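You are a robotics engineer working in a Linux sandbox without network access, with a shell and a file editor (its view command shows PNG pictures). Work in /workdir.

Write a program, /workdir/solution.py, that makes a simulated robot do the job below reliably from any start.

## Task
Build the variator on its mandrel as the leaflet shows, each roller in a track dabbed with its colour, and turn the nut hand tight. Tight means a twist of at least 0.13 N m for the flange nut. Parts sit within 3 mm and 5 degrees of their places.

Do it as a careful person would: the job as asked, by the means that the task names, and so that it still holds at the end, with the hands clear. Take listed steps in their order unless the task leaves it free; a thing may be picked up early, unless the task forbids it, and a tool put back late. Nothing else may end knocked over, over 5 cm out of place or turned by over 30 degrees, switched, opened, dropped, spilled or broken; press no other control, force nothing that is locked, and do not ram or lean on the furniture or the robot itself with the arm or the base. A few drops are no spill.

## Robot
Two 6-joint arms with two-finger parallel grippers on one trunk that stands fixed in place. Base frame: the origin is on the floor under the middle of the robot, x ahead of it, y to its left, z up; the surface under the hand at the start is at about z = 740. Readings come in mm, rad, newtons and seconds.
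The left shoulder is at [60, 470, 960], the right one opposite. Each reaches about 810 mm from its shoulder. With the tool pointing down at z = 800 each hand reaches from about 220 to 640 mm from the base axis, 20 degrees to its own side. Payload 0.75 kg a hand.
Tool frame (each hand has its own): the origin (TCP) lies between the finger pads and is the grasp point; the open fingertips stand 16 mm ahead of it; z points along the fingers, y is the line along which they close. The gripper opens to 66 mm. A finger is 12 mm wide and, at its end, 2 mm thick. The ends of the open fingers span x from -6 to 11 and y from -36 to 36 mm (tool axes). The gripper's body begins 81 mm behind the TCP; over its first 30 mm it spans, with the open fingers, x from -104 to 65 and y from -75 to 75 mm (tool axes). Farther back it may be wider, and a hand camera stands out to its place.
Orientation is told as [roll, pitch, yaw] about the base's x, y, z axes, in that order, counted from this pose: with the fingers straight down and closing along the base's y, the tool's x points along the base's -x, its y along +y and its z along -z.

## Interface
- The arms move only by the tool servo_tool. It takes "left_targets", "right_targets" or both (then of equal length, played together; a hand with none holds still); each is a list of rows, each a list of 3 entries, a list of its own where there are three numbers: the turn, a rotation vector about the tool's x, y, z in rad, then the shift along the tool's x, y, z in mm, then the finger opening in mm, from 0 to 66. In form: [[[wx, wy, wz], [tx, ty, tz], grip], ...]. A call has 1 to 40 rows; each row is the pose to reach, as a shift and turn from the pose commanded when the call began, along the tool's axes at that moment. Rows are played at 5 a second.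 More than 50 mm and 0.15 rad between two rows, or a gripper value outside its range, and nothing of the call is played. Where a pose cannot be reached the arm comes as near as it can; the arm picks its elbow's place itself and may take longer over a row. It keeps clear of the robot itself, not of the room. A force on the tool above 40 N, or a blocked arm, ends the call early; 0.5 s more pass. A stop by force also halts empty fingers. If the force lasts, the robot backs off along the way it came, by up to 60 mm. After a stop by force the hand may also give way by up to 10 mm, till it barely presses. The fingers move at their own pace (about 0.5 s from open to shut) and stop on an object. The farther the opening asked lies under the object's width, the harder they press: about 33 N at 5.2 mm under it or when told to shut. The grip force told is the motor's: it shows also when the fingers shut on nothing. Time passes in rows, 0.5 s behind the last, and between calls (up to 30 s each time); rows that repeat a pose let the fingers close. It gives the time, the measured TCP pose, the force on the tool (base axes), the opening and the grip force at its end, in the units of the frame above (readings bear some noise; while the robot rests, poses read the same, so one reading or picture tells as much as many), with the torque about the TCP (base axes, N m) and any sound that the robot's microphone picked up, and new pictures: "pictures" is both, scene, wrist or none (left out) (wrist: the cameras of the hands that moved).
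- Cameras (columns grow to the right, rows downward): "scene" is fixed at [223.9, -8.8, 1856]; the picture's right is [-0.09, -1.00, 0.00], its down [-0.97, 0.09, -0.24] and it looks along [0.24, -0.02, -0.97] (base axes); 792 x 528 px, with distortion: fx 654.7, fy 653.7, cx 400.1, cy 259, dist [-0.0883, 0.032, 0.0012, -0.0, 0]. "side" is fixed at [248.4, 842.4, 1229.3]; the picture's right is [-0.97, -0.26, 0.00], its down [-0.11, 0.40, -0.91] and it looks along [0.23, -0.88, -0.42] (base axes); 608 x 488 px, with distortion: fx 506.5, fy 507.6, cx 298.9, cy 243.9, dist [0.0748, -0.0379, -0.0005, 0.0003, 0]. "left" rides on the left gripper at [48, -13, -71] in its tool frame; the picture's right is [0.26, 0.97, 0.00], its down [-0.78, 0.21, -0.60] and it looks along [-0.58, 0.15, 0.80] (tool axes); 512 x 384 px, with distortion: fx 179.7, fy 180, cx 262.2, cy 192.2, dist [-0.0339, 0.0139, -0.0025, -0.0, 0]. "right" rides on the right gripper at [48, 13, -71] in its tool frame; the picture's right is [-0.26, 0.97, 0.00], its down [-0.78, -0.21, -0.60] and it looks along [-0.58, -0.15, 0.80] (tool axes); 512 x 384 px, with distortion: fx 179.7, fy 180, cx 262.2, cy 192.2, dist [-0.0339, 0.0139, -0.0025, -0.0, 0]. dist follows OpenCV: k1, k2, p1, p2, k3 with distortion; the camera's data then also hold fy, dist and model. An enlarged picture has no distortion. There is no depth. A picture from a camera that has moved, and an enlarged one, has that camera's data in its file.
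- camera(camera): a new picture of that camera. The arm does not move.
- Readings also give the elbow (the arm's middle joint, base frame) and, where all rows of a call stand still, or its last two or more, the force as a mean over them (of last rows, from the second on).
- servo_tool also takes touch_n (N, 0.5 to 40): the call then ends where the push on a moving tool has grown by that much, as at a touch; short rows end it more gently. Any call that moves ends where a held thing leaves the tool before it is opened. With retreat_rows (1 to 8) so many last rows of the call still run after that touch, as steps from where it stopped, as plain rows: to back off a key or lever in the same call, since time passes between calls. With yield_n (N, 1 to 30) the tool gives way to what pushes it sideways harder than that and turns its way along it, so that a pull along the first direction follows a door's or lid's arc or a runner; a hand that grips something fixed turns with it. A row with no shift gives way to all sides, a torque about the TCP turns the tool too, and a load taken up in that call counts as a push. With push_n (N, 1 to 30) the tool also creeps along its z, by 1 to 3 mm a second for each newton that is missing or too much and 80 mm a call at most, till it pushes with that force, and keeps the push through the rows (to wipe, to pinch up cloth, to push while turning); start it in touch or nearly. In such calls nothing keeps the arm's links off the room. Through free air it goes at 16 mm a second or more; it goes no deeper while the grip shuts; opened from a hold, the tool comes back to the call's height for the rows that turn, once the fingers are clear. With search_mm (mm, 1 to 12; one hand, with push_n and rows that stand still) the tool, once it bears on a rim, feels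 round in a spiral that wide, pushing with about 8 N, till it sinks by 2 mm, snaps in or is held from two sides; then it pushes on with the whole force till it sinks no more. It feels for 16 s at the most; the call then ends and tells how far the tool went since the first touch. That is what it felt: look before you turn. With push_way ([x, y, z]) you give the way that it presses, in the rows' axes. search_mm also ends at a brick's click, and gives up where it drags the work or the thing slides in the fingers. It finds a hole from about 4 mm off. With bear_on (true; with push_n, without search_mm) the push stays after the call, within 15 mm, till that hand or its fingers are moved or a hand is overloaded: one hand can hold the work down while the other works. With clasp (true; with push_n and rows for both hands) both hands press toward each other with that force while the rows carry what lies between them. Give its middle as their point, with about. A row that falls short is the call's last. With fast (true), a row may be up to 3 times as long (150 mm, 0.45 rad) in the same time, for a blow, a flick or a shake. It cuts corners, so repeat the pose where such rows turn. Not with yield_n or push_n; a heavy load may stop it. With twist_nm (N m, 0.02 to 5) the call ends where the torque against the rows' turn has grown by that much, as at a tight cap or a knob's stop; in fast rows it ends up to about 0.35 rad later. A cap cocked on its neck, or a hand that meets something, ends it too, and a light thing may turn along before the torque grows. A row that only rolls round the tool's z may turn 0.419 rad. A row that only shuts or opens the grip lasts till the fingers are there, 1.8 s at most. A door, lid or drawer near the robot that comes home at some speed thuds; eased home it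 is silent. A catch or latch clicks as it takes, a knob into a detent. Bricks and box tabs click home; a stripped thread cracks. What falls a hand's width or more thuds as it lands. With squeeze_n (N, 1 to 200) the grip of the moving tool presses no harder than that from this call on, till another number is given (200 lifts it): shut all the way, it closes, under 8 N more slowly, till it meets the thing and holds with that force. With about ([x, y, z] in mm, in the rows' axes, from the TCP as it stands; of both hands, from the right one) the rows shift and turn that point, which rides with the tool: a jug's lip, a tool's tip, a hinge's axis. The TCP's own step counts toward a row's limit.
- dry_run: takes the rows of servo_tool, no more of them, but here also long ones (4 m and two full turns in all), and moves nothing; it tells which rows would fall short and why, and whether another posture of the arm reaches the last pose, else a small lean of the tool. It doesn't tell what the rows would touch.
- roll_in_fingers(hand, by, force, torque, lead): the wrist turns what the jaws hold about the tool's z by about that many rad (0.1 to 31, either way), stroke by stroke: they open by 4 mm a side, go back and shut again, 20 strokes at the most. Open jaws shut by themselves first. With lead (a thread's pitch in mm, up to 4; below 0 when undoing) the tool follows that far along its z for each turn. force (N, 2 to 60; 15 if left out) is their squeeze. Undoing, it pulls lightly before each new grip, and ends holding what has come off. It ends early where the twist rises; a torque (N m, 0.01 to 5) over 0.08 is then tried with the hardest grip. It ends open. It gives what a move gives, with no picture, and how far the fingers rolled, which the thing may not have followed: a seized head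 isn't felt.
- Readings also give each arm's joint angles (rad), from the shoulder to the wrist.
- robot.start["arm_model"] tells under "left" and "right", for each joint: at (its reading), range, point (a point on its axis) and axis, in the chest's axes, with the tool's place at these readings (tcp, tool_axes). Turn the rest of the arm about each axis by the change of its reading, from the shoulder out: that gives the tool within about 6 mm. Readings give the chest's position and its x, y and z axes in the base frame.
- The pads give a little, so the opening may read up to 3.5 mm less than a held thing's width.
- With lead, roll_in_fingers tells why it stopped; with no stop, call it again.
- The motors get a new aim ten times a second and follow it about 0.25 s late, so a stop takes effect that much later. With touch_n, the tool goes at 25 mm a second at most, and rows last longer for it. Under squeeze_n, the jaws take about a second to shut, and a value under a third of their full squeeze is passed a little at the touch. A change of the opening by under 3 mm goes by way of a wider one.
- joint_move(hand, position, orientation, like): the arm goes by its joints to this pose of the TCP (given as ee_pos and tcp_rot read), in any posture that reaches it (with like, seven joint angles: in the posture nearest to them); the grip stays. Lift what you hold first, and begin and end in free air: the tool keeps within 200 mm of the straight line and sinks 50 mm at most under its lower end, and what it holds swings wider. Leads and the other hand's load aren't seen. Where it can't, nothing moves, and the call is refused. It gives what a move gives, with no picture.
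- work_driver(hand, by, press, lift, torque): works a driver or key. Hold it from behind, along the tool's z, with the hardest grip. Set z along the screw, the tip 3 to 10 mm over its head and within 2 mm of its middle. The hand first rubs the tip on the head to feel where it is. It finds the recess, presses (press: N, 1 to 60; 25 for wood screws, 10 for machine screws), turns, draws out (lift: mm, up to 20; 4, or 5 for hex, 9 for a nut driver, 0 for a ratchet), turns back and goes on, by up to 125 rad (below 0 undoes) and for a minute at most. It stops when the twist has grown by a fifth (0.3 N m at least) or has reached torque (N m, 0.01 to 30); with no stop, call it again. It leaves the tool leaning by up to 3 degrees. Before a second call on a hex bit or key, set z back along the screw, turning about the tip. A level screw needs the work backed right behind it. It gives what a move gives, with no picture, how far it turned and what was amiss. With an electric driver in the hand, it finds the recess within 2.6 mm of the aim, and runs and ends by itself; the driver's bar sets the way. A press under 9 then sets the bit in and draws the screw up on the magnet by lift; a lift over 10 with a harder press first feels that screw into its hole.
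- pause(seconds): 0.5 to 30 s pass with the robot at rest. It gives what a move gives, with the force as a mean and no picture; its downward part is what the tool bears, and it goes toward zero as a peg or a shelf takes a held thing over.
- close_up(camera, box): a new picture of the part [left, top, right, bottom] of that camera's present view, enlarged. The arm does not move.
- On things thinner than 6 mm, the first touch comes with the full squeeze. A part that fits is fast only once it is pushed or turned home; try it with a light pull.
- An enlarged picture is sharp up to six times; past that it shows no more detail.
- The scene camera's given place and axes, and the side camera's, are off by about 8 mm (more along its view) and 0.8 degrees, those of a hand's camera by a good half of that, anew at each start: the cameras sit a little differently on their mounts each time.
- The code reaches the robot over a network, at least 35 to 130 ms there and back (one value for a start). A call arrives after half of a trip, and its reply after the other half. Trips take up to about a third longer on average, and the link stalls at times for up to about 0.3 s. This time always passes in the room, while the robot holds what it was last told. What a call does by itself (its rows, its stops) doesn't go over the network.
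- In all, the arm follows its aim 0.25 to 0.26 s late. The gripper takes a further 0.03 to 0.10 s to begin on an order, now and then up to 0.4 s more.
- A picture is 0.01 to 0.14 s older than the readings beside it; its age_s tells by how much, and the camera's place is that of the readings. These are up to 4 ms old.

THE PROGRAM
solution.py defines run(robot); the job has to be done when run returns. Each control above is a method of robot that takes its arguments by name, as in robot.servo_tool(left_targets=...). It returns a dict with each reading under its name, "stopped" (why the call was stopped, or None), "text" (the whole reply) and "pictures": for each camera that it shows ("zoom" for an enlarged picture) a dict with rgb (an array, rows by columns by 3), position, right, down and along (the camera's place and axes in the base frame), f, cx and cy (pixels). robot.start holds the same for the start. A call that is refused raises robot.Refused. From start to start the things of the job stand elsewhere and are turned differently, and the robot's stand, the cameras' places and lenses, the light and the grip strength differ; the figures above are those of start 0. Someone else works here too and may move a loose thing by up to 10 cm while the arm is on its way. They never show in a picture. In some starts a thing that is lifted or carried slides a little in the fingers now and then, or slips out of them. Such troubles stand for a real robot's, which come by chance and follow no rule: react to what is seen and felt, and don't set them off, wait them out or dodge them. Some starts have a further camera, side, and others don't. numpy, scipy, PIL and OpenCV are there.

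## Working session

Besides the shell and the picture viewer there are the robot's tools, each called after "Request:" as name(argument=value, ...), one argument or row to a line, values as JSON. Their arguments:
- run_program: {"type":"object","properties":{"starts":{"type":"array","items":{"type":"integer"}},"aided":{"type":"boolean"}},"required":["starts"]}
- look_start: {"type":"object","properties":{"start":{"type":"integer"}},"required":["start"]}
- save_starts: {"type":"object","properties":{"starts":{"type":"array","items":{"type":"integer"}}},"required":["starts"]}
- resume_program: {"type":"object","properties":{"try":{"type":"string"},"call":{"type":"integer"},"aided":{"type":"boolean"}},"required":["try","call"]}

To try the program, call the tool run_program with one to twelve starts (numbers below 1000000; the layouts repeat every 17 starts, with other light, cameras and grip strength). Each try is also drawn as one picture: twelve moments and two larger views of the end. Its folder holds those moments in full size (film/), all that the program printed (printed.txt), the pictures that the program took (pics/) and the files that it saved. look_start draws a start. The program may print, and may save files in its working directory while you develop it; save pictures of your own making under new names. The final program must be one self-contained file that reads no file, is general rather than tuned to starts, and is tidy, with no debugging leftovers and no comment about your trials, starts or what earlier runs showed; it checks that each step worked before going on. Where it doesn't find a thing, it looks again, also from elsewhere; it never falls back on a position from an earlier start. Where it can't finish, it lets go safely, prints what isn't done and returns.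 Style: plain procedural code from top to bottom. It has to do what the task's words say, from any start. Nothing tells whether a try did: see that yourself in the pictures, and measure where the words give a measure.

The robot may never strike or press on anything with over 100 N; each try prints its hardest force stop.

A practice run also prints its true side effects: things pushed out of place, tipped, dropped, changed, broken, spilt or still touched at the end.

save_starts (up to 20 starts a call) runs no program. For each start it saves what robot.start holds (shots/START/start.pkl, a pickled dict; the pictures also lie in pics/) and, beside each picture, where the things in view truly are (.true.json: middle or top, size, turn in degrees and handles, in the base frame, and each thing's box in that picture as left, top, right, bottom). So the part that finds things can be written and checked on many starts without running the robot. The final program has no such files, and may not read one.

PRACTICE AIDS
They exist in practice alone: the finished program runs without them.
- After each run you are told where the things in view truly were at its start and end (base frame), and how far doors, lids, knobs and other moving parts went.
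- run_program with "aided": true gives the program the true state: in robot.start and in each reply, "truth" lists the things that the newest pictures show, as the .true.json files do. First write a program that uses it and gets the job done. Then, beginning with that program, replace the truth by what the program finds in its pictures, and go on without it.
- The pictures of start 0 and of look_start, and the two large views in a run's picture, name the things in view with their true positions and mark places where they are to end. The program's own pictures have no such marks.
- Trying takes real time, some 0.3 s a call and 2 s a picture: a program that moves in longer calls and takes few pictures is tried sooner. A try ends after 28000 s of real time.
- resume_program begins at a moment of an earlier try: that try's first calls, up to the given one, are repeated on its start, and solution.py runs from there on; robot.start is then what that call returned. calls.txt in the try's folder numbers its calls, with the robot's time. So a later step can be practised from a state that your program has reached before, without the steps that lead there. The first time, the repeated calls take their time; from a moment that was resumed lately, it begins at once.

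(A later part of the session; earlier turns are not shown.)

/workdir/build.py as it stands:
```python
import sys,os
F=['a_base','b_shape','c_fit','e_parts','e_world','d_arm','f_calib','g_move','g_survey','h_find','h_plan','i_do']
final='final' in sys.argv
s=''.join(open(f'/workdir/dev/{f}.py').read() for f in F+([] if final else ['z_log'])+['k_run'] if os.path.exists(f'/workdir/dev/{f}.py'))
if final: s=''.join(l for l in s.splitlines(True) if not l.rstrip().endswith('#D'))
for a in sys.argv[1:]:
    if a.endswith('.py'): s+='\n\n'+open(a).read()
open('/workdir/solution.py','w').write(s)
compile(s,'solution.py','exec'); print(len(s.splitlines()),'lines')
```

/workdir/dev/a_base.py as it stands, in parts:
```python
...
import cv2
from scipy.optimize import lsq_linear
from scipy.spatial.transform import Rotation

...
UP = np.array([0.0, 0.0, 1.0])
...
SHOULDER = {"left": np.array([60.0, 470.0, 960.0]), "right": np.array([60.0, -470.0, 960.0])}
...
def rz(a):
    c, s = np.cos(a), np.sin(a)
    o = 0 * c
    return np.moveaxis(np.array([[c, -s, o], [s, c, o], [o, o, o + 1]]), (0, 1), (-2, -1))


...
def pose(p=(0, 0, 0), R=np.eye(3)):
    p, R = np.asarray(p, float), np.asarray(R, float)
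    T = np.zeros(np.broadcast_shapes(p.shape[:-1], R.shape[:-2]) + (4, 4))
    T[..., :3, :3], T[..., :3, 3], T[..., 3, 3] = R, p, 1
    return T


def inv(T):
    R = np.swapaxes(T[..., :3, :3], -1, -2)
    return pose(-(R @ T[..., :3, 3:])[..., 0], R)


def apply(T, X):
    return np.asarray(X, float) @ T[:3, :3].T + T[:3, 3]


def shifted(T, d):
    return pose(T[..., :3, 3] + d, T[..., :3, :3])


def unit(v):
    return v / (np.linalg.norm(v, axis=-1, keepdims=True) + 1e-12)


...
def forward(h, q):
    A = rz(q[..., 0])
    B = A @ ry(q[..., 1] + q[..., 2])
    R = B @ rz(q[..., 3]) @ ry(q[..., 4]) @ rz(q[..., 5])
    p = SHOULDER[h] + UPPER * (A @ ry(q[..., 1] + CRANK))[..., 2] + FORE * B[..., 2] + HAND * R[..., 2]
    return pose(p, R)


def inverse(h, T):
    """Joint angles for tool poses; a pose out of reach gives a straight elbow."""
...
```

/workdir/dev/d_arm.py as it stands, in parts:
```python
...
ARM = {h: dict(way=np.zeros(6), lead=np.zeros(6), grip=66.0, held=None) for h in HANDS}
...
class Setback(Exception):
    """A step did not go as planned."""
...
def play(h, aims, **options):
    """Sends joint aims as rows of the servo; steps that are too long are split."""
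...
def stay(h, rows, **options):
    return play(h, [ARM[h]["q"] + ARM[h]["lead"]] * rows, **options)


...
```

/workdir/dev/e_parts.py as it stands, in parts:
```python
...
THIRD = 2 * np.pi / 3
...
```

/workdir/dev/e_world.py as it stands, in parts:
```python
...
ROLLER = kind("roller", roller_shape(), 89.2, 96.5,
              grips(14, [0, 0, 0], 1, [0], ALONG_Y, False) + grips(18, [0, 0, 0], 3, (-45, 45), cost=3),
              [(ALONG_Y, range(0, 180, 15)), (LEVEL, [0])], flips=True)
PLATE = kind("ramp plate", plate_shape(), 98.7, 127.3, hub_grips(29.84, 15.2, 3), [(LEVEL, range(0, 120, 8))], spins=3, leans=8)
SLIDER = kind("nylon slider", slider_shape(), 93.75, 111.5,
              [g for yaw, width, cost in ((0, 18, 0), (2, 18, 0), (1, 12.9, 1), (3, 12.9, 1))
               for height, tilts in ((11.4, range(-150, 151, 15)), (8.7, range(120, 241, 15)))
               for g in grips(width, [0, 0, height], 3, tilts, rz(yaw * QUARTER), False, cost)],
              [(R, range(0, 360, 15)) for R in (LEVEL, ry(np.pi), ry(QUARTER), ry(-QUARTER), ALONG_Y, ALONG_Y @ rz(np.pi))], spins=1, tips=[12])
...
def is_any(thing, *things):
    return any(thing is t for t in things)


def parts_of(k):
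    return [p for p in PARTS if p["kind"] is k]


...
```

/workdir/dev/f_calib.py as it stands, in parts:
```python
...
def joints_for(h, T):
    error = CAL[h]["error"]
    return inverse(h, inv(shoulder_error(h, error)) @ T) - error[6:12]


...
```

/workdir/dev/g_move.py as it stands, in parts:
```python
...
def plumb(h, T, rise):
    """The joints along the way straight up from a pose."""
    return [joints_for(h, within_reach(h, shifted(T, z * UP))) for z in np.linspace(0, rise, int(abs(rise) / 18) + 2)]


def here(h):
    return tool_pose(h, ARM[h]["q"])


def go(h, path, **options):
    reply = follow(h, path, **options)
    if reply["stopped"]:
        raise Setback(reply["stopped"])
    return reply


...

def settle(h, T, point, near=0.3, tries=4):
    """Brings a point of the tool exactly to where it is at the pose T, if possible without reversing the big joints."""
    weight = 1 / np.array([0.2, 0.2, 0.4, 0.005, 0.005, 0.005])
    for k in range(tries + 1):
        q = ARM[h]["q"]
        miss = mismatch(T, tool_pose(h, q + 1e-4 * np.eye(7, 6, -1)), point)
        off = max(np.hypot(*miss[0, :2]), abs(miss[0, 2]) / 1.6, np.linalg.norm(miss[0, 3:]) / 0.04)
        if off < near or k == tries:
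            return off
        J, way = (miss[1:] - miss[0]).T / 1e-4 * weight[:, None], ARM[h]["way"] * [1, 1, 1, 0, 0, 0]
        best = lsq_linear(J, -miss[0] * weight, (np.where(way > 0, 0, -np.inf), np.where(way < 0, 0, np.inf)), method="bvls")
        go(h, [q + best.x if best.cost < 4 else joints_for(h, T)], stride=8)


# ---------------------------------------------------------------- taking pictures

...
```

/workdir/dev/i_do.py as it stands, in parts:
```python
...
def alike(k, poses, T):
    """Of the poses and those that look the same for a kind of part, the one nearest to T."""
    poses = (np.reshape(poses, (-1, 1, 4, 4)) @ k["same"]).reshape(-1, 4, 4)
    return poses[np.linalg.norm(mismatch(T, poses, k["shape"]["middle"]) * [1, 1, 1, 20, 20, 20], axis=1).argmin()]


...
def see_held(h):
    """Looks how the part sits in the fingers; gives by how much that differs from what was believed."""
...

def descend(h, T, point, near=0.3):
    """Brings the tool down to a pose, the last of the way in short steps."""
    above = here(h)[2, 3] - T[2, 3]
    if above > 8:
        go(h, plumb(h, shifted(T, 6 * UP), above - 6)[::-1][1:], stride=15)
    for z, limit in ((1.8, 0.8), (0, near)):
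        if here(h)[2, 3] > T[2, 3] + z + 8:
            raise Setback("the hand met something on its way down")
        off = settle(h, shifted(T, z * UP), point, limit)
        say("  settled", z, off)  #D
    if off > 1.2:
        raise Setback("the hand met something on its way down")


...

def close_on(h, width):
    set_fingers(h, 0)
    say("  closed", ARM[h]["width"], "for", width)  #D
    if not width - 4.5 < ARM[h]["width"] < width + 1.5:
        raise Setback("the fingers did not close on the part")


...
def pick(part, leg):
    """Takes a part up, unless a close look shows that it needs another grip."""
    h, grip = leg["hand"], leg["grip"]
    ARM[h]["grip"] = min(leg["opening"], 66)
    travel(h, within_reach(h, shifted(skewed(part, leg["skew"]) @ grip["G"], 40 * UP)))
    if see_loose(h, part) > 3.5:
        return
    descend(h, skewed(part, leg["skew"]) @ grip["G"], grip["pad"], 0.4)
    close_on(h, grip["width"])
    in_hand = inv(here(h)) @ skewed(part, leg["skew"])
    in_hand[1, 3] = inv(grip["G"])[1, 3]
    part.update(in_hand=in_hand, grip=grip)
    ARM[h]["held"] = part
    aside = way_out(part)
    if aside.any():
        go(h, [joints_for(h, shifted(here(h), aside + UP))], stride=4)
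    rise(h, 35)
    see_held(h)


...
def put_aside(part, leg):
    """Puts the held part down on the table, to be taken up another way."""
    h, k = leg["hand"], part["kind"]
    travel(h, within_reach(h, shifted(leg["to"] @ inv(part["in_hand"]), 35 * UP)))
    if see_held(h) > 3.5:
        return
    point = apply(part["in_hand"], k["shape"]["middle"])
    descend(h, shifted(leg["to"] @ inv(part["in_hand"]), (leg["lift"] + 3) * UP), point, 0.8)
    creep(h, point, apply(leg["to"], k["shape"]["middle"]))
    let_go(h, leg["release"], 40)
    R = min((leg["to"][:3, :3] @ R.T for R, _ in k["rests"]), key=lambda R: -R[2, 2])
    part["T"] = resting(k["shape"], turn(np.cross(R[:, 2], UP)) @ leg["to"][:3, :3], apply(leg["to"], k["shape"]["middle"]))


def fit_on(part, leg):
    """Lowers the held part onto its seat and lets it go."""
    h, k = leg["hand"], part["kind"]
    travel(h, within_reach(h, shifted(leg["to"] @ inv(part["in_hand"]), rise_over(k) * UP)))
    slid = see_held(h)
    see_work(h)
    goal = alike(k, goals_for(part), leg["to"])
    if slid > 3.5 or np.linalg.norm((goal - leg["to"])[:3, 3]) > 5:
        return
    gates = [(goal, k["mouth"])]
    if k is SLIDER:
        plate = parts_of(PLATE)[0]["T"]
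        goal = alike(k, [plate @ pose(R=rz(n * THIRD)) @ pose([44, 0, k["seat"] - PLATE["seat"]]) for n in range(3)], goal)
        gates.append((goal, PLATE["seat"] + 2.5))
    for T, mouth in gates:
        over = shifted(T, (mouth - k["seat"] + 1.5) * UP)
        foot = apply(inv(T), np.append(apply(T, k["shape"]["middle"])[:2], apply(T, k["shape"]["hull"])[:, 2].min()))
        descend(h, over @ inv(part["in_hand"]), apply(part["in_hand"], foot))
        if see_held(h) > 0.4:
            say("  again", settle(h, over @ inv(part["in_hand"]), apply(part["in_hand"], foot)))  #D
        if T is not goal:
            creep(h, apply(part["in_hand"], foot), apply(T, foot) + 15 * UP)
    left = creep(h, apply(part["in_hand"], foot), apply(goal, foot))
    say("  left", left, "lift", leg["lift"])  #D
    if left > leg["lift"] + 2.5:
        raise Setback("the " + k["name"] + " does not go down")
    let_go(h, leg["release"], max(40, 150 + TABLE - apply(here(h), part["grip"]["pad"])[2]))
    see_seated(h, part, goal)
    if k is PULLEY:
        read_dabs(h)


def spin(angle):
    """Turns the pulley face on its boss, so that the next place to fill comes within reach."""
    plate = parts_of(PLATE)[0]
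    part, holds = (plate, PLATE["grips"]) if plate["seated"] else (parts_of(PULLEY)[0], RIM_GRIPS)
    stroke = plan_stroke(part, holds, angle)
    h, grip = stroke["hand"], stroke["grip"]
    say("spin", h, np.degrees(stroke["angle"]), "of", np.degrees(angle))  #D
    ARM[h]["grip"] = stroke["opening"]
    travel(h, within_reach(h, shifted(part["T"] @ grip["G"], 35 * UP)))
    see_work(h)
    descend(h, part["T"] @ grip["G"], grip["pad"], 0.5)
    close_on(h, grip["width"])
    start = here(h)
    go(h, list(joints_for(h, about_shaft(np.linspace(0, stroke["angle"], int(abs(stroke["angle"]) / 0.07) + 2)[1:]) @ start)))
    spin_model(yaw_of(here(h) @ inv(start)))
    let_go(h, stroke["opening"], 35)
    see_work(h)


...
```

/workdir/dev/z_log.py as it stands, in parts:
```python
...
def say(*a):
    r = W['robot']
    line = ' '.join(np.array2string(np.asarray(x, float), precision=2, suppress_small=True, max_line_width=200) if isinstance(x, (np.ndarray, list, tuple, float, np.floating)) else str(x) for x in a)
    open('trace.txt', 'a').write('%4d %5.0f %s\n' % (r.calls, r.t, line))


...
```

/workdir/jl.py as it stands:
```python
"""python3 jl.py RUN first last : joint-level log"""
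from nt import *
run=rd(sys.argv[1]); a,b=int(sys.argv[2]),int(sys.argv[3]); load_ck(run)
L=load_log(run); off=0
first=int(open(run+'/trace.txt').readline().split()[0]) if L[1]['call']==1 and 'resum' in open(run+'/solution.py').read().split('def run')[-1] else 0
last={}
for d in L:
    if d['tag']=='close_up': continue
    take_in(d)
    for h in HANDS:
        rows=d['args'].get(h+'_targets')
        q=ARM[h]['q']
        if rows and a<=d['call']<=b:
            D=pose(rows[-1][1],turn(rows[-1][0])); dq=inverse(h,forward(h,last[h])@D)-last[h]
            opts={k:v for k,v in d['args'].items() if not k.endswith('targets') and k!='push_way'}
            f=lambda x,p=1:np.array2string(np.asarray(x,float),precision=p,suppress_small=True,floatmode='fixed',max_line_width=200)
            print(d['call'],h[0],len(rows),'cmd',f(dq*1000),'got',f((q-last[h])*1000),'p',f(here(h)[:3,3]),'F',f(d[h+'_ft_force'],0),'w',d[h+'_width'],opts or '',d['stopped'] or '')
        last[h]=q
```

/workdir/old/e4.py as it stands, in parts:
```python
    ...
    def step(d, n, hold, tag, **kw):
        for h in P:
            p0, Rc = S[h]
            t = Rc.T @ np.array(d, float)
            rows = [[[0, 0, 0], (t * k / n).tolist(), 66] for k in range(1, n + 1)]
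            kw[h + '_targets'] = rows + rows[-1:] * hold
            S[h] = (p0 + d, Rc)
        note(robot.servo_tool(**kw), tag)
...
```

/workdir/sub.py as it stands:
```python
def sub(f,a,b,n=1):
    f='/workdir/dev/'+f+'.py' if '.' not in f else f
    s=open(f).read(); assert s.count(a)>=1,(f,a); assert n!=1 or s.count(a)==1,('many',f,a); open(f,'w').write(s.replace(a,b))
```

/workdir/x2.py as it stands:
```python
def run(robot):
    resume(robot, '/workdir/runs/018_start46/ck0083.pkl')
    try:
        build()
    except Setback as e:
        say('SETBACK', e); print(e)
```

View /workdir/pics/m.png

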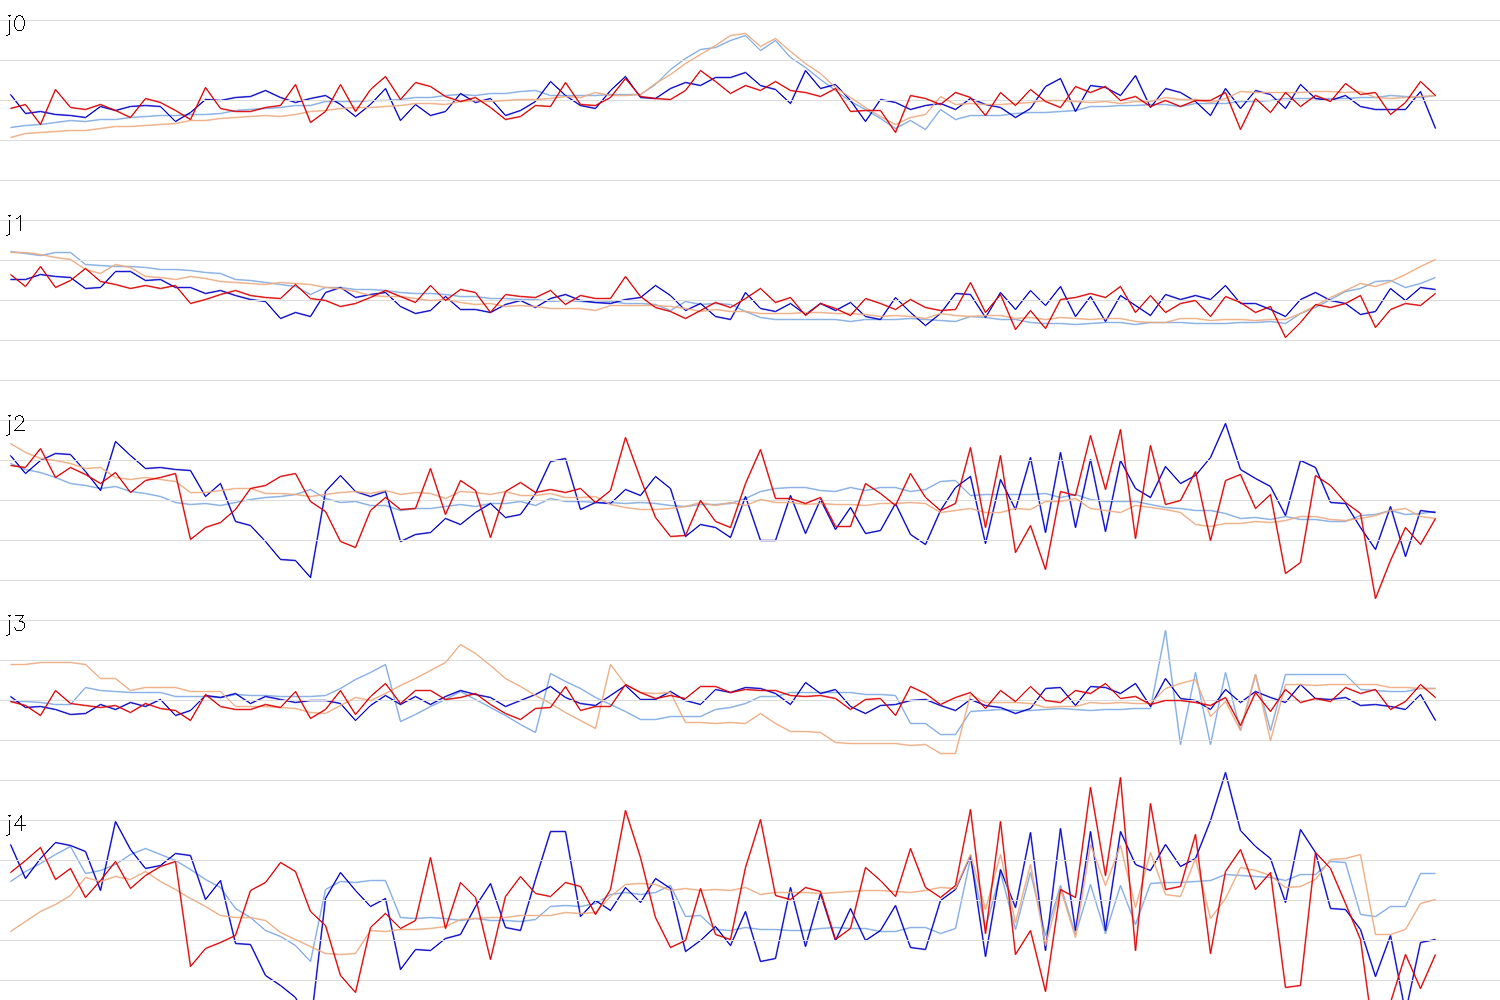

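```bash
cd /workdir
python3 - <<'E'
from sub import sub
s=open('/workdir/dev/g_move.py').read()
a=s.index('def settle('); b=s.index('# ---------------------------------------------------------------- taking pictures')
s=s[:a]+'''def step(h, shift):
    """Shifts the hand's aim a little, without turning it."""
    aim = shifted(forward(h, ARM[h]["q"] + ARM[h]["lead"]), shift)
    reply = play(h, [inverse(h, aim)] * 2, touch_n=25)
    if reply["stopped"]:
        raise Setback(reply["stopped"])


def settle(h, T, point, slant):
    """Brings a point of the tool down to where it is at the pose T; gives what is missing.

    The joints stick, and more so when they turn back, so the hand comes in on a slant along which each keeps its way."""
    outward = unit((T[:3, 3] - SHOULDER[h]) * [1, 1, 0])
    ways = np.array([-outward, np.cross(UP, outward) * (ARM[h]["way"][0] or 1), -UP])
    back = -np.array([slant, slant, 1]) @ ways
    above = here(h)[2, 3] - T[2, 3]
    path = plumb(h, shifted(T, 13 * back), max(above - 13, 0))[::-1]
    go(h, path[int(above > 13):] + [joints_for(h, shifted(T, 5.5 * back))], stride=12)
    for share in (0.6, 0.8, 1, 1, 0):
        miss = apply(T, point) - apply(here(h), point)
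        ahead = np.maximum(ways @ miss, 0)
        say("   ", share, ways @ miss)  #D
        if ahead[2] > 10:
            raise Setback("the hand met something on its way down")
        if not share or ahead.max() < 0.3:
            return miss
        step(h, share * ahead @ ways)


'''+s[b:]
open('/workdir/dev/g_move.py','w').write(s)
sub('a_base','from scipy.optimize import lsq_linear\n','')
s=open('/workdir/dev/i_do.py').read()
a=s.index('def descend('); b=s.index('def close_on(')
s=s[:a]+'''def descend(h, T, point, slant=0.12, near=1.3):
    """Brings the tool down to a pose, and tries anew where it lands too far off."""
    for _ in range(4):
        miss = settle(h, T, point, slant)
        say("  settled", miss)  #D
        if miss[2] < -1.5:
            raise Setback("the hand met something on its way down")
        if np.hypot(*miss[:2]) < near:
            return


def creep(h, point, to, force=2.5):
    """Lets a point of the tool creep down toward a place till it meets something; gives how far above the place it ends."""
    arm = ARM[h]
    while True:
        at, lead = apply(here(h), point), arm["lead"]
        left = at[2] - to[2]
        way = unit(np.append((to - at)[:2], -np.clip(left, 15, 25))) @ forward(h, arm["q"] + lead)[:3, :3]
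        reply = stay(h, int(np.clip(left / 3 + 2, 3, 8)), push_n=force, push_way=way.tolist())
        if reply["stopped"]:
            raise Setback(reply["stopped"])
        arm["lead"] = lead
        went = at[2] - apply(here(h), point)[2]
        say("  creep went", went, "now", apply(here(h), point) - to, "force", reply[h + "_ft_force"])  #D
        if left - went < 0.6 or went < 0.4:
            return left - went


'''+s[b:]
open('/workdir/dev/i_do.py','w').write(s)
sub('i_do','''grip["pad"], 0.4)''','''grip["pad"])''')
sub('i_do','''grip["pad"], 0.5)''','''grip["pad"])''')
sub('i_do','''* UP), point, 0.8)''','''* UP), point)''')
s=open('/workdir/dev/i_do.py').read()
a=s.index('    gates = [(goal'); b=s.index('    say("  left"')
s=s[:a]+'''    foot = apply(inv(goal), np.append(apply(goal, k["shape"]["middle"])[:2], apply(goal, k["shape"]["hull"])[:, 2].min()))
    over = shifted(goal, (k["mouth"] - k["seat"] + 1.5) * UP)
    descend(h, over @ inv(part["in_hand"]), apply(part["in_hand"], foot), 0.28, 0.45 if is_any(k, ROLLER, SLIDER) else 0.8)
    see_held(h)
    if k is SLIDER:
        plate = parts_of(PLATE)[0]["T"]
        goal = alike(k, [plate @ pose(R=rz(n * THIRD)) @ pose([44, 0, k["seat"] - PLATE["seat"]]) for n in range(3)], goal)
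    left = creep(h, apply(part["in_hand"], foot), apply(goal, foot))
'''+s[b:]
open('/workdir/dev/i_do.py','w').write(s)
E
python3 build.py x2.py
```

```text
1899 lines
```

Request:
resume_program(
  try="018_start46",
  call=83,
)

```text
start 46: the program ran to its end; ended at 154 s after 23 calls; force stops 0; side effects: var mandrel is still touched; var shim is still touched; picture: runs/022_start46/film.png
truly, at the start (base frame, mm): variator mandrel middle [330.0, 91.0, 809.0], turned -6.0 degrees; copper shim middle [367.0, 386.0, 758.0], turned -92.0 degrees; pulley boss middle [520.0, 399.0, 772.0], turned -4.0 degrees; red restrictor ring middle [362.0, 246.0, 759.0], turned -92.0 degrees; sliding pulley face middle [525.0, 219.0, 771.0], turned -161.0 degrees; yellow roller middle [332.0, -151.0, 758.0], turned -179.0 degrees; blue roller middle [377.0, -150.0, 758.0], turned -179.0 degrees; yellow roller middle [333.0, -199.0, 758.0], turned -179.0 degrees; blue roller middle [378.0, -198.0, 758.0], turned -179.0 degrees; yellow roller middle [334.0, -247.0, 758.0], turned -179.0 degrees; blue roller middle [379.0, -246.0, 758.0], turned -179.0 degrees; ramp plate middle [341.0, -389.0, 749.0], turned 15.0 degrees; nylon slider middle [286.0, -6.0, 747.0], turned -31.0 degrees; nylon slider middle [567.0, -233.0, 756.0], turned -114.0 degrees; nylon slider middle [603.0, -22.0, 747.0], turned 140.0 degrees; starter gear middle [484.0, -287.0, 758.0], turned -89.0 degrees
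truly, at the end (base frame, mm): variator mandrel middle [330.0, 91.0, 809.0], turned -6.0 degrees; copper shim middle [330.0, 91.0, 806.0], turned -128.0 degrees; pulley boss middle [520.0, 399.0, 772.0], turned -4.0 degrees; red restrictor ring middle [362.0, 246.0, 759.0], turned -92.0 degrees; sliding pulley face middle [525.0, 219.0, 771.0], turned -161.0 degrees; yellow roller middle [332.0, -151.0, 758.0], turned -179.0 degrees; blue roller middle [377.0, -150.0, 758.0], turned -179.0 degrees; yellow roller middle [333.0, -199.0, 758.0], turned -179.0 degrees; blue roller middle [378.0, -198.0, 758.0], turned -179.0 degrees; yellow roller middle [334.0, -247.0, 758.0], turned -179.0 degrees; blue roller middle [379.0, -246.0, 758.0], turned -179.0 degrees; ramp plate middle [341.0, -389.0, 749.0], turned 15.0 degrees; nylon slider middle [286.0, -6.0, 747.0], turned -31.0 degrees; nylon slider middle [567.0, -233.0, 756.0], turned -114.0 degrees; nylon slider middle [603.0, -22.0, 747.0], turned 140.0 degrees; starter gear middle [484.0, -287.0, 758.0], turned -89.0 degrees
the copper shim does not go down
```

```bash
cd /workdir; cat runs/022_start46/trace.txt | cut -c1-130; python3 nt.py 022_start46 "" 6 320
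```

```text
  83   121 CHECKPOINT copper shim cpu 0.39
  83   121 MOVE copper shim left 10.01 1 45.
  85   124 loose copper shim v2 0.67
  85   124   moved [ 1.41  0.65 -0.01  0.01  0.03  0.24]
  86   126     0.6 [ 2.23 -0.09  5.49]
  87   127     0.8 [ 1.13 -0.06  1.95]
  88   128     1 [ 0.01 -0.03  0.26]
  88   128   settled [ 0.    0.03 -0.26]
  89   129   closed 31. for 33.
  91   131 held copper shim v3 0.69
  91   131   slid [-0.61  0.21 -0.22  0.94  1.6  -0.07] width 31.
  91   131 CHECKPOINT copper shim cpu 0.61
  91   131 PUT copper shim left True 10.31 1 41.
  93   136 held copper shim v4 0.63
  93   136   slid [-0.01  0.01  0.01  0.1  -0.12 -0.01] width 31.
  94   136 work mandrel v5 0.75
  94   136   off [ 0.47 -0.14  0.21 -0.   -0.    0.  ]
  95   137     0.6 [3.42 4.55 7.89]
  96   138     0.8 [0.74 1.6  1.69]
  97   139     1 [-0.33  0.45 -0.13]
  98   140     1 [-0.37 -0.2  -0.54]
  98   140   settled [ 0.06 -0.41  0.54]
  99   140 held copper shim v6 0.67
  99   140   slid [ 0.06  0.   -0.1   0.05  0.16 -0.  ] width 31.
 100   143   creep went 11.51 now [ 0.58 -0.06 66.35] force [ 1.7 -1.3  3. ]
 101   145   creep went 13.7 now [ 0.46  0.28 52.65] force [ 0.8 -1.3  3.7]
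 102   147   creep went 13.73 now [ 0.38  0.43 38.92] force [ 1.5 -1.1  2.8]
 103   149   creep went 12.65 now [ 0.    0.21 26.27] force [ 1.2 -2.1  2.7]
 104   151   creep went 13.75 now [-0.2  -0.13 12.52] force [ 0.9 -2.   3.4]
 105   153   creep went 8.33 now [ 0.   -0.39  4.19] force [ 1.4 -1.   7.6]
 106   154   creep went 0.1 now [ 0.   -0.29  4.09] force [ 0.8 -2.6  6.3]
 106   154   left 4.09 lift 1
 106   154 SETBACK the copper shim does not go down
5
```

```bash
cd /workdir; ls runs/022_start46/film runs/022_start46/pics | head -40; python3 jl.py 022_start46 99 108
```

```text
runs/022_start46/film:
00_121s.png
01_121s.png
02_128s.png
03_128s.png
04_136s.png
05_136s.png
06_145s.png
07_145s.png
08_153s.png
09_153s.png
10_154s.png
11_154s.png

runs/022_start46/pics:
101_zoom.json
101_zoom.png
103_zoom.json
103_zoom.png
110_zoom.json
110_zoom.png
113_zoom.json
113_zoom.png
114_zoom.json
114_zoom.png
119_zoom.json
119_zoom.png
100 l 8 cmd [0.0 0.0 0.0 0.0 0.0 0.0] got [  1.0  15.7  15.3  -0.7 -33.8   2.4] p [337.5  92.2 879.8] F [ 2. -1.  3.] w 31.0 {'push_n': 2.5} 
101 l 8 cmd [ 0.0  0.0  0.0  0.0  0.0 -0.0] got [  0.0  17.0  21.3   1.1 -40.0   2.1] p [337.3  92.5 866.1] F [ 1. -1.  4.] w 31.0 {'push_n': 2.5} 
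102 l 8 cmd [ 0.0  0.0  0.0 -0.0  0.0  0.0] got [  0.8  19.1  18.2  -1.1 -39.1   3.7] p [337.3  92.7 852.4] F [ 2. -1.  3.] w 31.0 {'push_n': 2.5} 
103 l 8 cmd [0.0 0.0 0.0 0.0 0.0 0.0] got [ -0.2  20.2  12.4  -1.3 -32.6   1.5] p [336.9  92.5 839.8] F [ 1. -2.  3.] w 31.0 {'push_n': 2.5} 
104 l 8 cmd [ 0.0  0.0 -0.0  0.0  0.0  0.0] got [  0.0  23.9  10.3  -1.4 -34.0   3.9] p [336.7  92.2 826.0] F [ 1. -2.  3.] w 31.0 {'push_n': 2.5} 
105 l 6 cmd [0.0 0.0 0.0 0.0 0.0 0.0] got [  0.5  15.2   5.0  -0.9 -21.1   2.3] p [336.9  91.9 817.7] F [ 1. -1.  8.] w 31.0 {'push_n': 2.5} 
106 l 3 cmd [ 0.0 -0.0  0.0  0.0  0.0  0.0] got [ 0.1 -0.0  0.5 -0.0 -0.4  0.2] p [336.9  92.0 817.6] F [ 1. -3.  6.] w 31.0 {'push_n': 2.5} 
```

View /workdir/runs/022_start46/film.png

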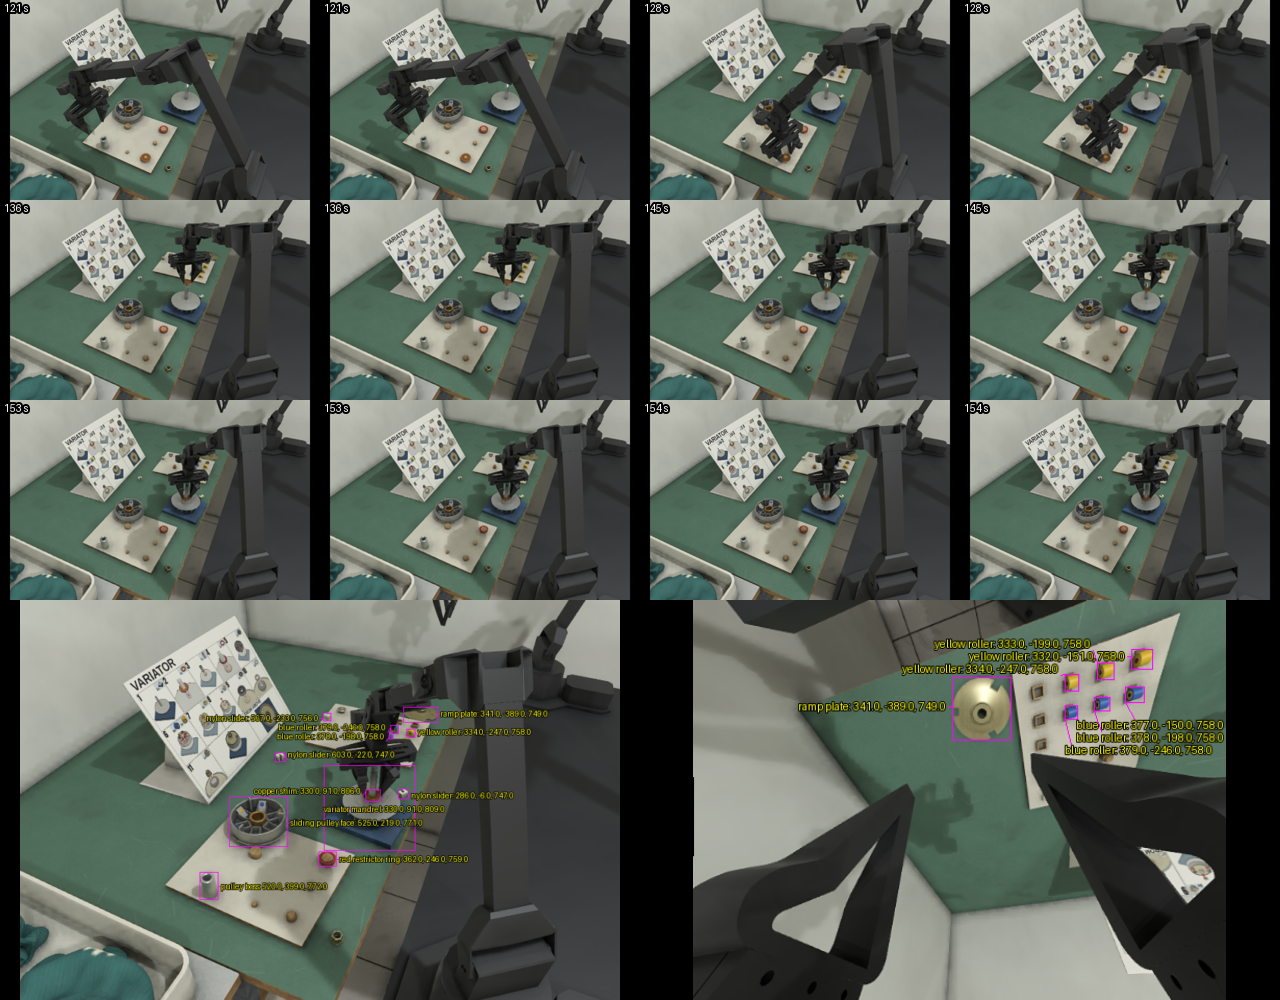

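```bash
cd /workdir; python3 - <<'E'
from sub import sub
sub('i_do','''leg["lift"] + 2.5:''','''leg["lift"] + 5:''')
sub('g_move','''        say("   ", share, ways @ miss)  #D\n''','')
sub('i_do','''        say("  creep went", went, "now", apply(here(h), point) - to, "force", reply[h + "_ft_force"])  #D
        if left - went < 0.6 or went < 0.4:
''','''        if left - went < -1.5 or went < 0.4:
            say("  crept to", apply(here(h), point) - to, "force", reply[h + "_ft_force"])  #D
''')
E
python3 build.py x2.py
```

```text
1898 lines
```

Request:
resume_program(
  try="018_start46",
  call=83,
)

```text
start 46: the program ran to its end; ended at 417 s after 210 calls; force stops 0; side effects: var roller is still touched; picture: runs/023_start46/film.png
truly, at the start (base frame, mm): variator mandrel middle [330.0, 91.0, 809.0], turned -6.0 degrees; copper shim middle [367.0, 386.0, 758.0], turned -92.0 degrees; pulley boss middle [520.0, 399.0, 772.0], turned -4.0 degrees; red restrictor ring middle [362.0, 246.0, 759.0], turned -92.0 degrees; sliding pulley face middle [525.0, 219.0, 771.0], turned -161.0 degrees; yellow roller middle [332.0, -151.0, 758.0], turned -179.0 degrees; blue roller middle [377.0, -150.0, 758.0], turned -179.0 degrees; yellow roller middle [333.0, -199.0, 758.0], turned -179.0 degrees; blue roller middle [378.0, -198.0, 758.0], turned -179.0 degrees; yellow roller middle [334.0, -247.0, 758.0], turned -179.0 degrees; blue roller middle [379.0, -246.0, 758.0], turned -179.0 degrees; ramp plate middle [341.0, -389.0, 749.0], turned 15.0 degrees; nylon slider middle [286.0, -6.0, 747.0], turned -31.0 degrees; nylon slider middle [567.0, -233.0, 756.0], turned -114.0 degrees; nylon slider middle [603.0, -22.0, 747.0],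 turned 140.0 degrees; starter gear middle [484.0, -287.0, 758.0], turned -89.0 degrees
truly, at the end (base frame, mm): variator mandrel middle [330.0, 91.0, 809.0], turned -6.0 degrees; pulley boss middle [330.0, 91.0, 826.0], turned -40.0 degrees; sliding pulley face middle [330.0, 91.0, 829.0], turned 177.0 degrees; yellow roller middle [332.0, 120.0, 829.0], turned 88.0 degrees; blue roller middle [328.0, 61.0, 829.0], turned 84.0 degrees; yellow roller middle [305.0, 82.0, 851.0], turned 29.0 degrees; blue roller middle [378.0, -198.0, 758.0], turned -179.0 degrees; yellow roller middle [334.0, -247.0, 758.0], turned -179.0 degrees; blue roller middle [379.0, -246.0, 758.0], turned -179.0 degrees; ramp plate middle [341.0, -389.0, 749.0], turned 15.0 degrees; nylon slider middle [286.0, -6.0, 747.0], turned -31.0 degrees; nylon slider middle [567.0, -233.0, 756.0], turned -114.0 degrees; nylon slider middle [603.0, -22.0, 747.0], turned 140.0 degrees; starter gear middle [484.0, -287.0, 758.0], turned -89.0 degrees; crank washer middle [544.0, -286.0, 758.0], turned -89.0 degrees; flange nut middle [284.0, 387.0, 746.0], turned -179.0 degrees
the hand met something on its way down
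```

```bash
cd /workdir; cat runs/023_start46/trace.txt | grep -v CHECKP| cut -c1-130; python3 nt.py 023_start46 "" 8 240
```

```text
  83   121 MOVE copper shim left 10.01 1 45.
  85   124 loose copper shim v2 0.67
  85   124   moved [ 1.39  0.71 -0.01  0.    0.02  0.14]
  88   128   settled [0.3  1.59 0.02]
  92   133   settled [ 1.18 -0.55  0.19]
  95   136   settled [0.81 0.05 0.02]
  96   137   closed 31.1 for 33.
  98   139 held copper shim v3 0.72
  98   139   slid [-0.17  0.24 -0.04  1.24  1.66 -0.06] width 31.1
  98   139 PUT copper shim left True 10.31 1 41.
 100   144 held copper shim v4 0.65
 100   144   slid [-0.22  0.    0.33 -0.27 -0.41  0.01] width 31.1
 101   144 work mandrel v5 0.77
 101   144   off [ 0.36 -0.22  0.31 -0.   -0.    0.02]
 104   147   settled [ 0.37 -0.08  0.12]
 105   147 held copper shim v6 0.66
 105   147   slid [ 0.2   0.   -0.32  0.17  0.34 -0.01] width 31.1
 112   161   crept to [-0.17 -0.16  3.57] force [ 1.  -2.   6.2]
 112   161   left 3.57 lift 1
 115   165 seated copper shim v7 0.7
 115   165   off [-0.41 -0.18  1.58 -5.66 -6.63 -0.03]
 115   165 MOVE boss left 10.01 1 36
 117   169 loose boss v8 0.77
 117   169   moved [-0.31  0.12  0.07  0.12  0.13  7.1 ]
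 121   174   settled [1.14 0.05 0.64]
 122   176   closed 23.1 for 24
 124   177 held boss v9 0.77
 124   177   slid [-0.09  0.02 -0.56 -0.04 -0.2   0.  ] width 23.1
 124   177 PUT boss left True 10. 0 32
 126   182 held boss v10 0.73
 126   182   slid [-0.02  0.01  0.08 -0.01  0.05 -0.05] width 23.1
 127   182 work mandrel v11 0.78
 127   182   off [-0.18  0.09 -0.13 -0.01 -0.    0.  ]
 131   186   settled [ 0.47 -0.43  2.74]
 132   186 held boss v12 0.72
 132   186   slid [-0.01  0.    0.   -0.01 -0.01 -0.02] width 23.1
 156   233   crept to [ 0.7  -0.83  3.67] force [ 3.4 -2.2  3.8]
 156   233   left 3.67 lift 0
 159   236 seated boss v13 0.76
 159   236   off [ 0.51 -0.43  0.79 -0.3  -0.32 -1.22]
 159   236 MOVE red ring left 10.06 1 45.
 161   239 loose red ring v14 0.63
 161   239   moved [ 1.66 -0.01 -0.04  0.02  0.01 -0.03]
 164   243   settled [-0.72 -0.53 -0.21]
 165   244   closed 31.7 for 33.
 167   246 held red ring v15 0.75
 167   246   slid [ 1.16  0.27  0.75 -0.04 -0.87 -0.  ] width 31.7
 167   246 PUT red ring left True 10.02 0 41.
 169   250 held red ring v16 0.72
 169   250   slid [ 0.07  0.01 -0.18  0.2   0.4   0.  ] width 31.7
 170   250 work mandrel v17 0.77
 170   250   off [ 0.01 -0.32 -0.07 -0.    0.01 -0.03]
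 174   254   settled [ 0.16 -0.25  0.11]
 175   254 held red ring v18 0.76
 175   254   slid [ 0.02  0.01  0.03  0.19 -0.13  0.  ] width 31.7
 180   264   crept to [-0.61 -0.48  2.05] force [ 2.  -0.8  7. ]
 180   264   left 2.05 lift 0
 183   267 seated red ring v19 0.65
 183   267   off [-0.6  -0.12  0.51 -2.03 -0.82  0.  ]
 183   267 MOVE sliding pulley face left 10.01 1 44.9
 185   271 loose sliding pulley face v20 0.75
 185   271   moved [ 0.46  0.54  0.58  0.07 -0.26 -0.03]
 190   277   settled [0.23 0.17 0.52]
 191   279   closed 31.7 for 32.9
 193   280 held sliding pulley face v21 0.68
 193   280   slid [ 0.01  0.08 -0.13 -0.09 -0.07 -0.04] width 31.7
 193   280 PUT sliding pulley face left True 10. 0 40.9
 195   284 held sliding pulley face v22 0.63
 195   284   slid [ 0.02 -0.04 -0.07  0.03 -0.    0.04] width 31.7
 196   284 work mandrel v23 0.59
 196   284   off [-0.2  -0.34 -0.22 -0.    0.    0.03]
 200   289   settled [0.5  0.31 0.13]
 201   289 held sliding pulley face v24 0.64
 201   289   slid [-0.    0.    0.    0.07 -0.05  0.02] width 31.7
 209   304   crept to [0.1  0.06 1.06] force [0.3 0.  2.6]
 209   304   left 1.06 lift 0
 212   306 seated sliding pulley face v25 0.74
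 212   306   off [-0.07  0.22  0.65 -0.12  0.01 -0.4 ]
 214   308 work mandrel v26 0.48
 214   308   off [ 0.16  0.76 -0.19  0.01  0.02 -0.22]
 214   308 work sliding pulley face v26 0.76
 214   308   off [-0.12 -0.59  0.65 -0.03 -0.11  0.26]
 214   308 dabs [-1.46  0.94 -1.48  0.96 -1.17  0.95]
 214   308 MOVE roller right 12.03 1 26
 217   318 loose roller v27 0.82
 217   318   moved [-1.68 -0.08  4.66 -3.4   0.31 -1.05]
 217   318 MOVE roller right 12.06 1 26
 219   320 loose roller v28 0.78
 219   320   moved [ 0.33 -0.06 -0.55  0.06 -1.32 -0.1 ]
 223   324   settled [0.63 0.32 0.67]
 224   326   closed 13. for 14
 226   327 held roller v29 0.72
 226   327   slid [ 0.97  0.54  0.98 -1.51 -0.33  0.44] width 13.
 226   327 PUT roller right True 11.91 3 17.4
 228   332 held roller v30 0.67
 228   332   slid [ 0.32  0.06 -0.11  0.34 -0.04 -0.4 ] width 12.9
 229   332 work mandrel v31 0.62
 229   332   off [-0.17 -0.47  0.75 -0.02 -0.    0.15]
 229   332 work sliding pulley face v31 0.76
 229   332   off [-0.1  -0.51 -0.15  0.16  0.2  -0.22]
 232   336   settled [0.04 0.07 0.52]
 233   336 held roller v32 0.75
 233   336   slid [-0.46  0.01  0.29 -0.86 -0.02  0.22] width 12.9
 236   339   crept to [0.67 1.36 1.63] force [2.5 5.4 5.4]
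 236   339   left 1.63 lift 3
 239   343 seated roller v33 0.43
 239   343   off [-0.7  -3.22 10.39  0.07  0.55  0.31]
 239   343 MOVE roller right 12.63 1 26
 241   348 loose roller v34 0.83
 241   348   moved [-1.96 -0.11  4.78 -2.06 -0.99 -1.65]
 241   348 MOVE roller right 12.65 1 26
 243   350 loose roller v35 0.76
 243   350   moved [ 0.06  0.12  0.55 -0.2   0.08  0.13]
 248   355   settled [0.33 0.3  0.01]
 249   357   closed 12.5 for 14
 251   358 held roller v36 0.7
 251   358   slid [  0.79   0.52   2.11   0.02 -28.1    0.48] width 12.5
 251   358 PUT roller right True 12.07 3 22
 253   364 held roller v37 0.51
 253   364   slid [-0.87  0.28  0.78 -2.47  4.68 -1.48] width 12.5
 254   364 work mandrel v38 0.53
 254   364   off [ 0.25  0.15  0.11 -0.    0.   -0.  ]
 254   364 work sliding pulley face v38 0.67
 254   364   off [ 0.48  0.32 -0.14 -0.16 -0.12  2.66]
 259   370   settled [-1.65 -0.05 -0.5 ]
 262   373   settled [ 2.92 -0.83  0.01]
 265   377   settled [0.55 0.24 0.7 ]
 269   381   settled [1.22 0.15 3.48]
 270   381 held roller v39 0.
 273   385   crept to [-0.14  1.37  3.42] force [0.6 0.5 6.2]
 273   385   left 3.42 lift 3
 276   388 seated roller v40 0.67
 276   388   off [-0.51 -0.25 -1.62 -0.16 -1.68 -3.01]
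 276   388 MOVE roller right 12.85 1 26
 278   394 loose roller v41 0.79
 278   394   moved [-2.15 -0.24  4.77 -2.02  0.83 -1.37]
 278   394 MOVE roller right 12.87 1 26
 280   395 loose roller v42 0.73
 280   395   moved [ 0.76 -0.12 -0.77 -1.64 -1.7  -0.38]
 285   401   settled [ 0.35 -0.25  0.6 ]
 286   402   closed 13.2 for 14
 288   404 held roller v43 0.72
 288   404   slid [-0.53 -0.12  3.   -2.7  -1.47 -0.48] width 13.2
 288   404 PUT roller right True 12.16 4 22
 291   415 held roller v44 0.83
 291   415   slid [ 0.2   0.13 -0.38 -0.44  0.14 -0.02] width 13.1
 292   415 work mandrel v45 0.63
 292   415   off [-0.35  0.36  0.16  0.01  0.01  0.07]
 292   415 work sliding pulley face v45 0.7
 292   415   off [-0.68  0.42 -0.26  0.04  0.13  0.26]
 293   416 SETBACK the hand met something on its way down
48
```

```bash
cd /workdir
python3 nt.py 023_start46 "" 5 384 7,13,19,27,28,29,31,32,33,36,37,39,40,43,45
```

```text
17
```

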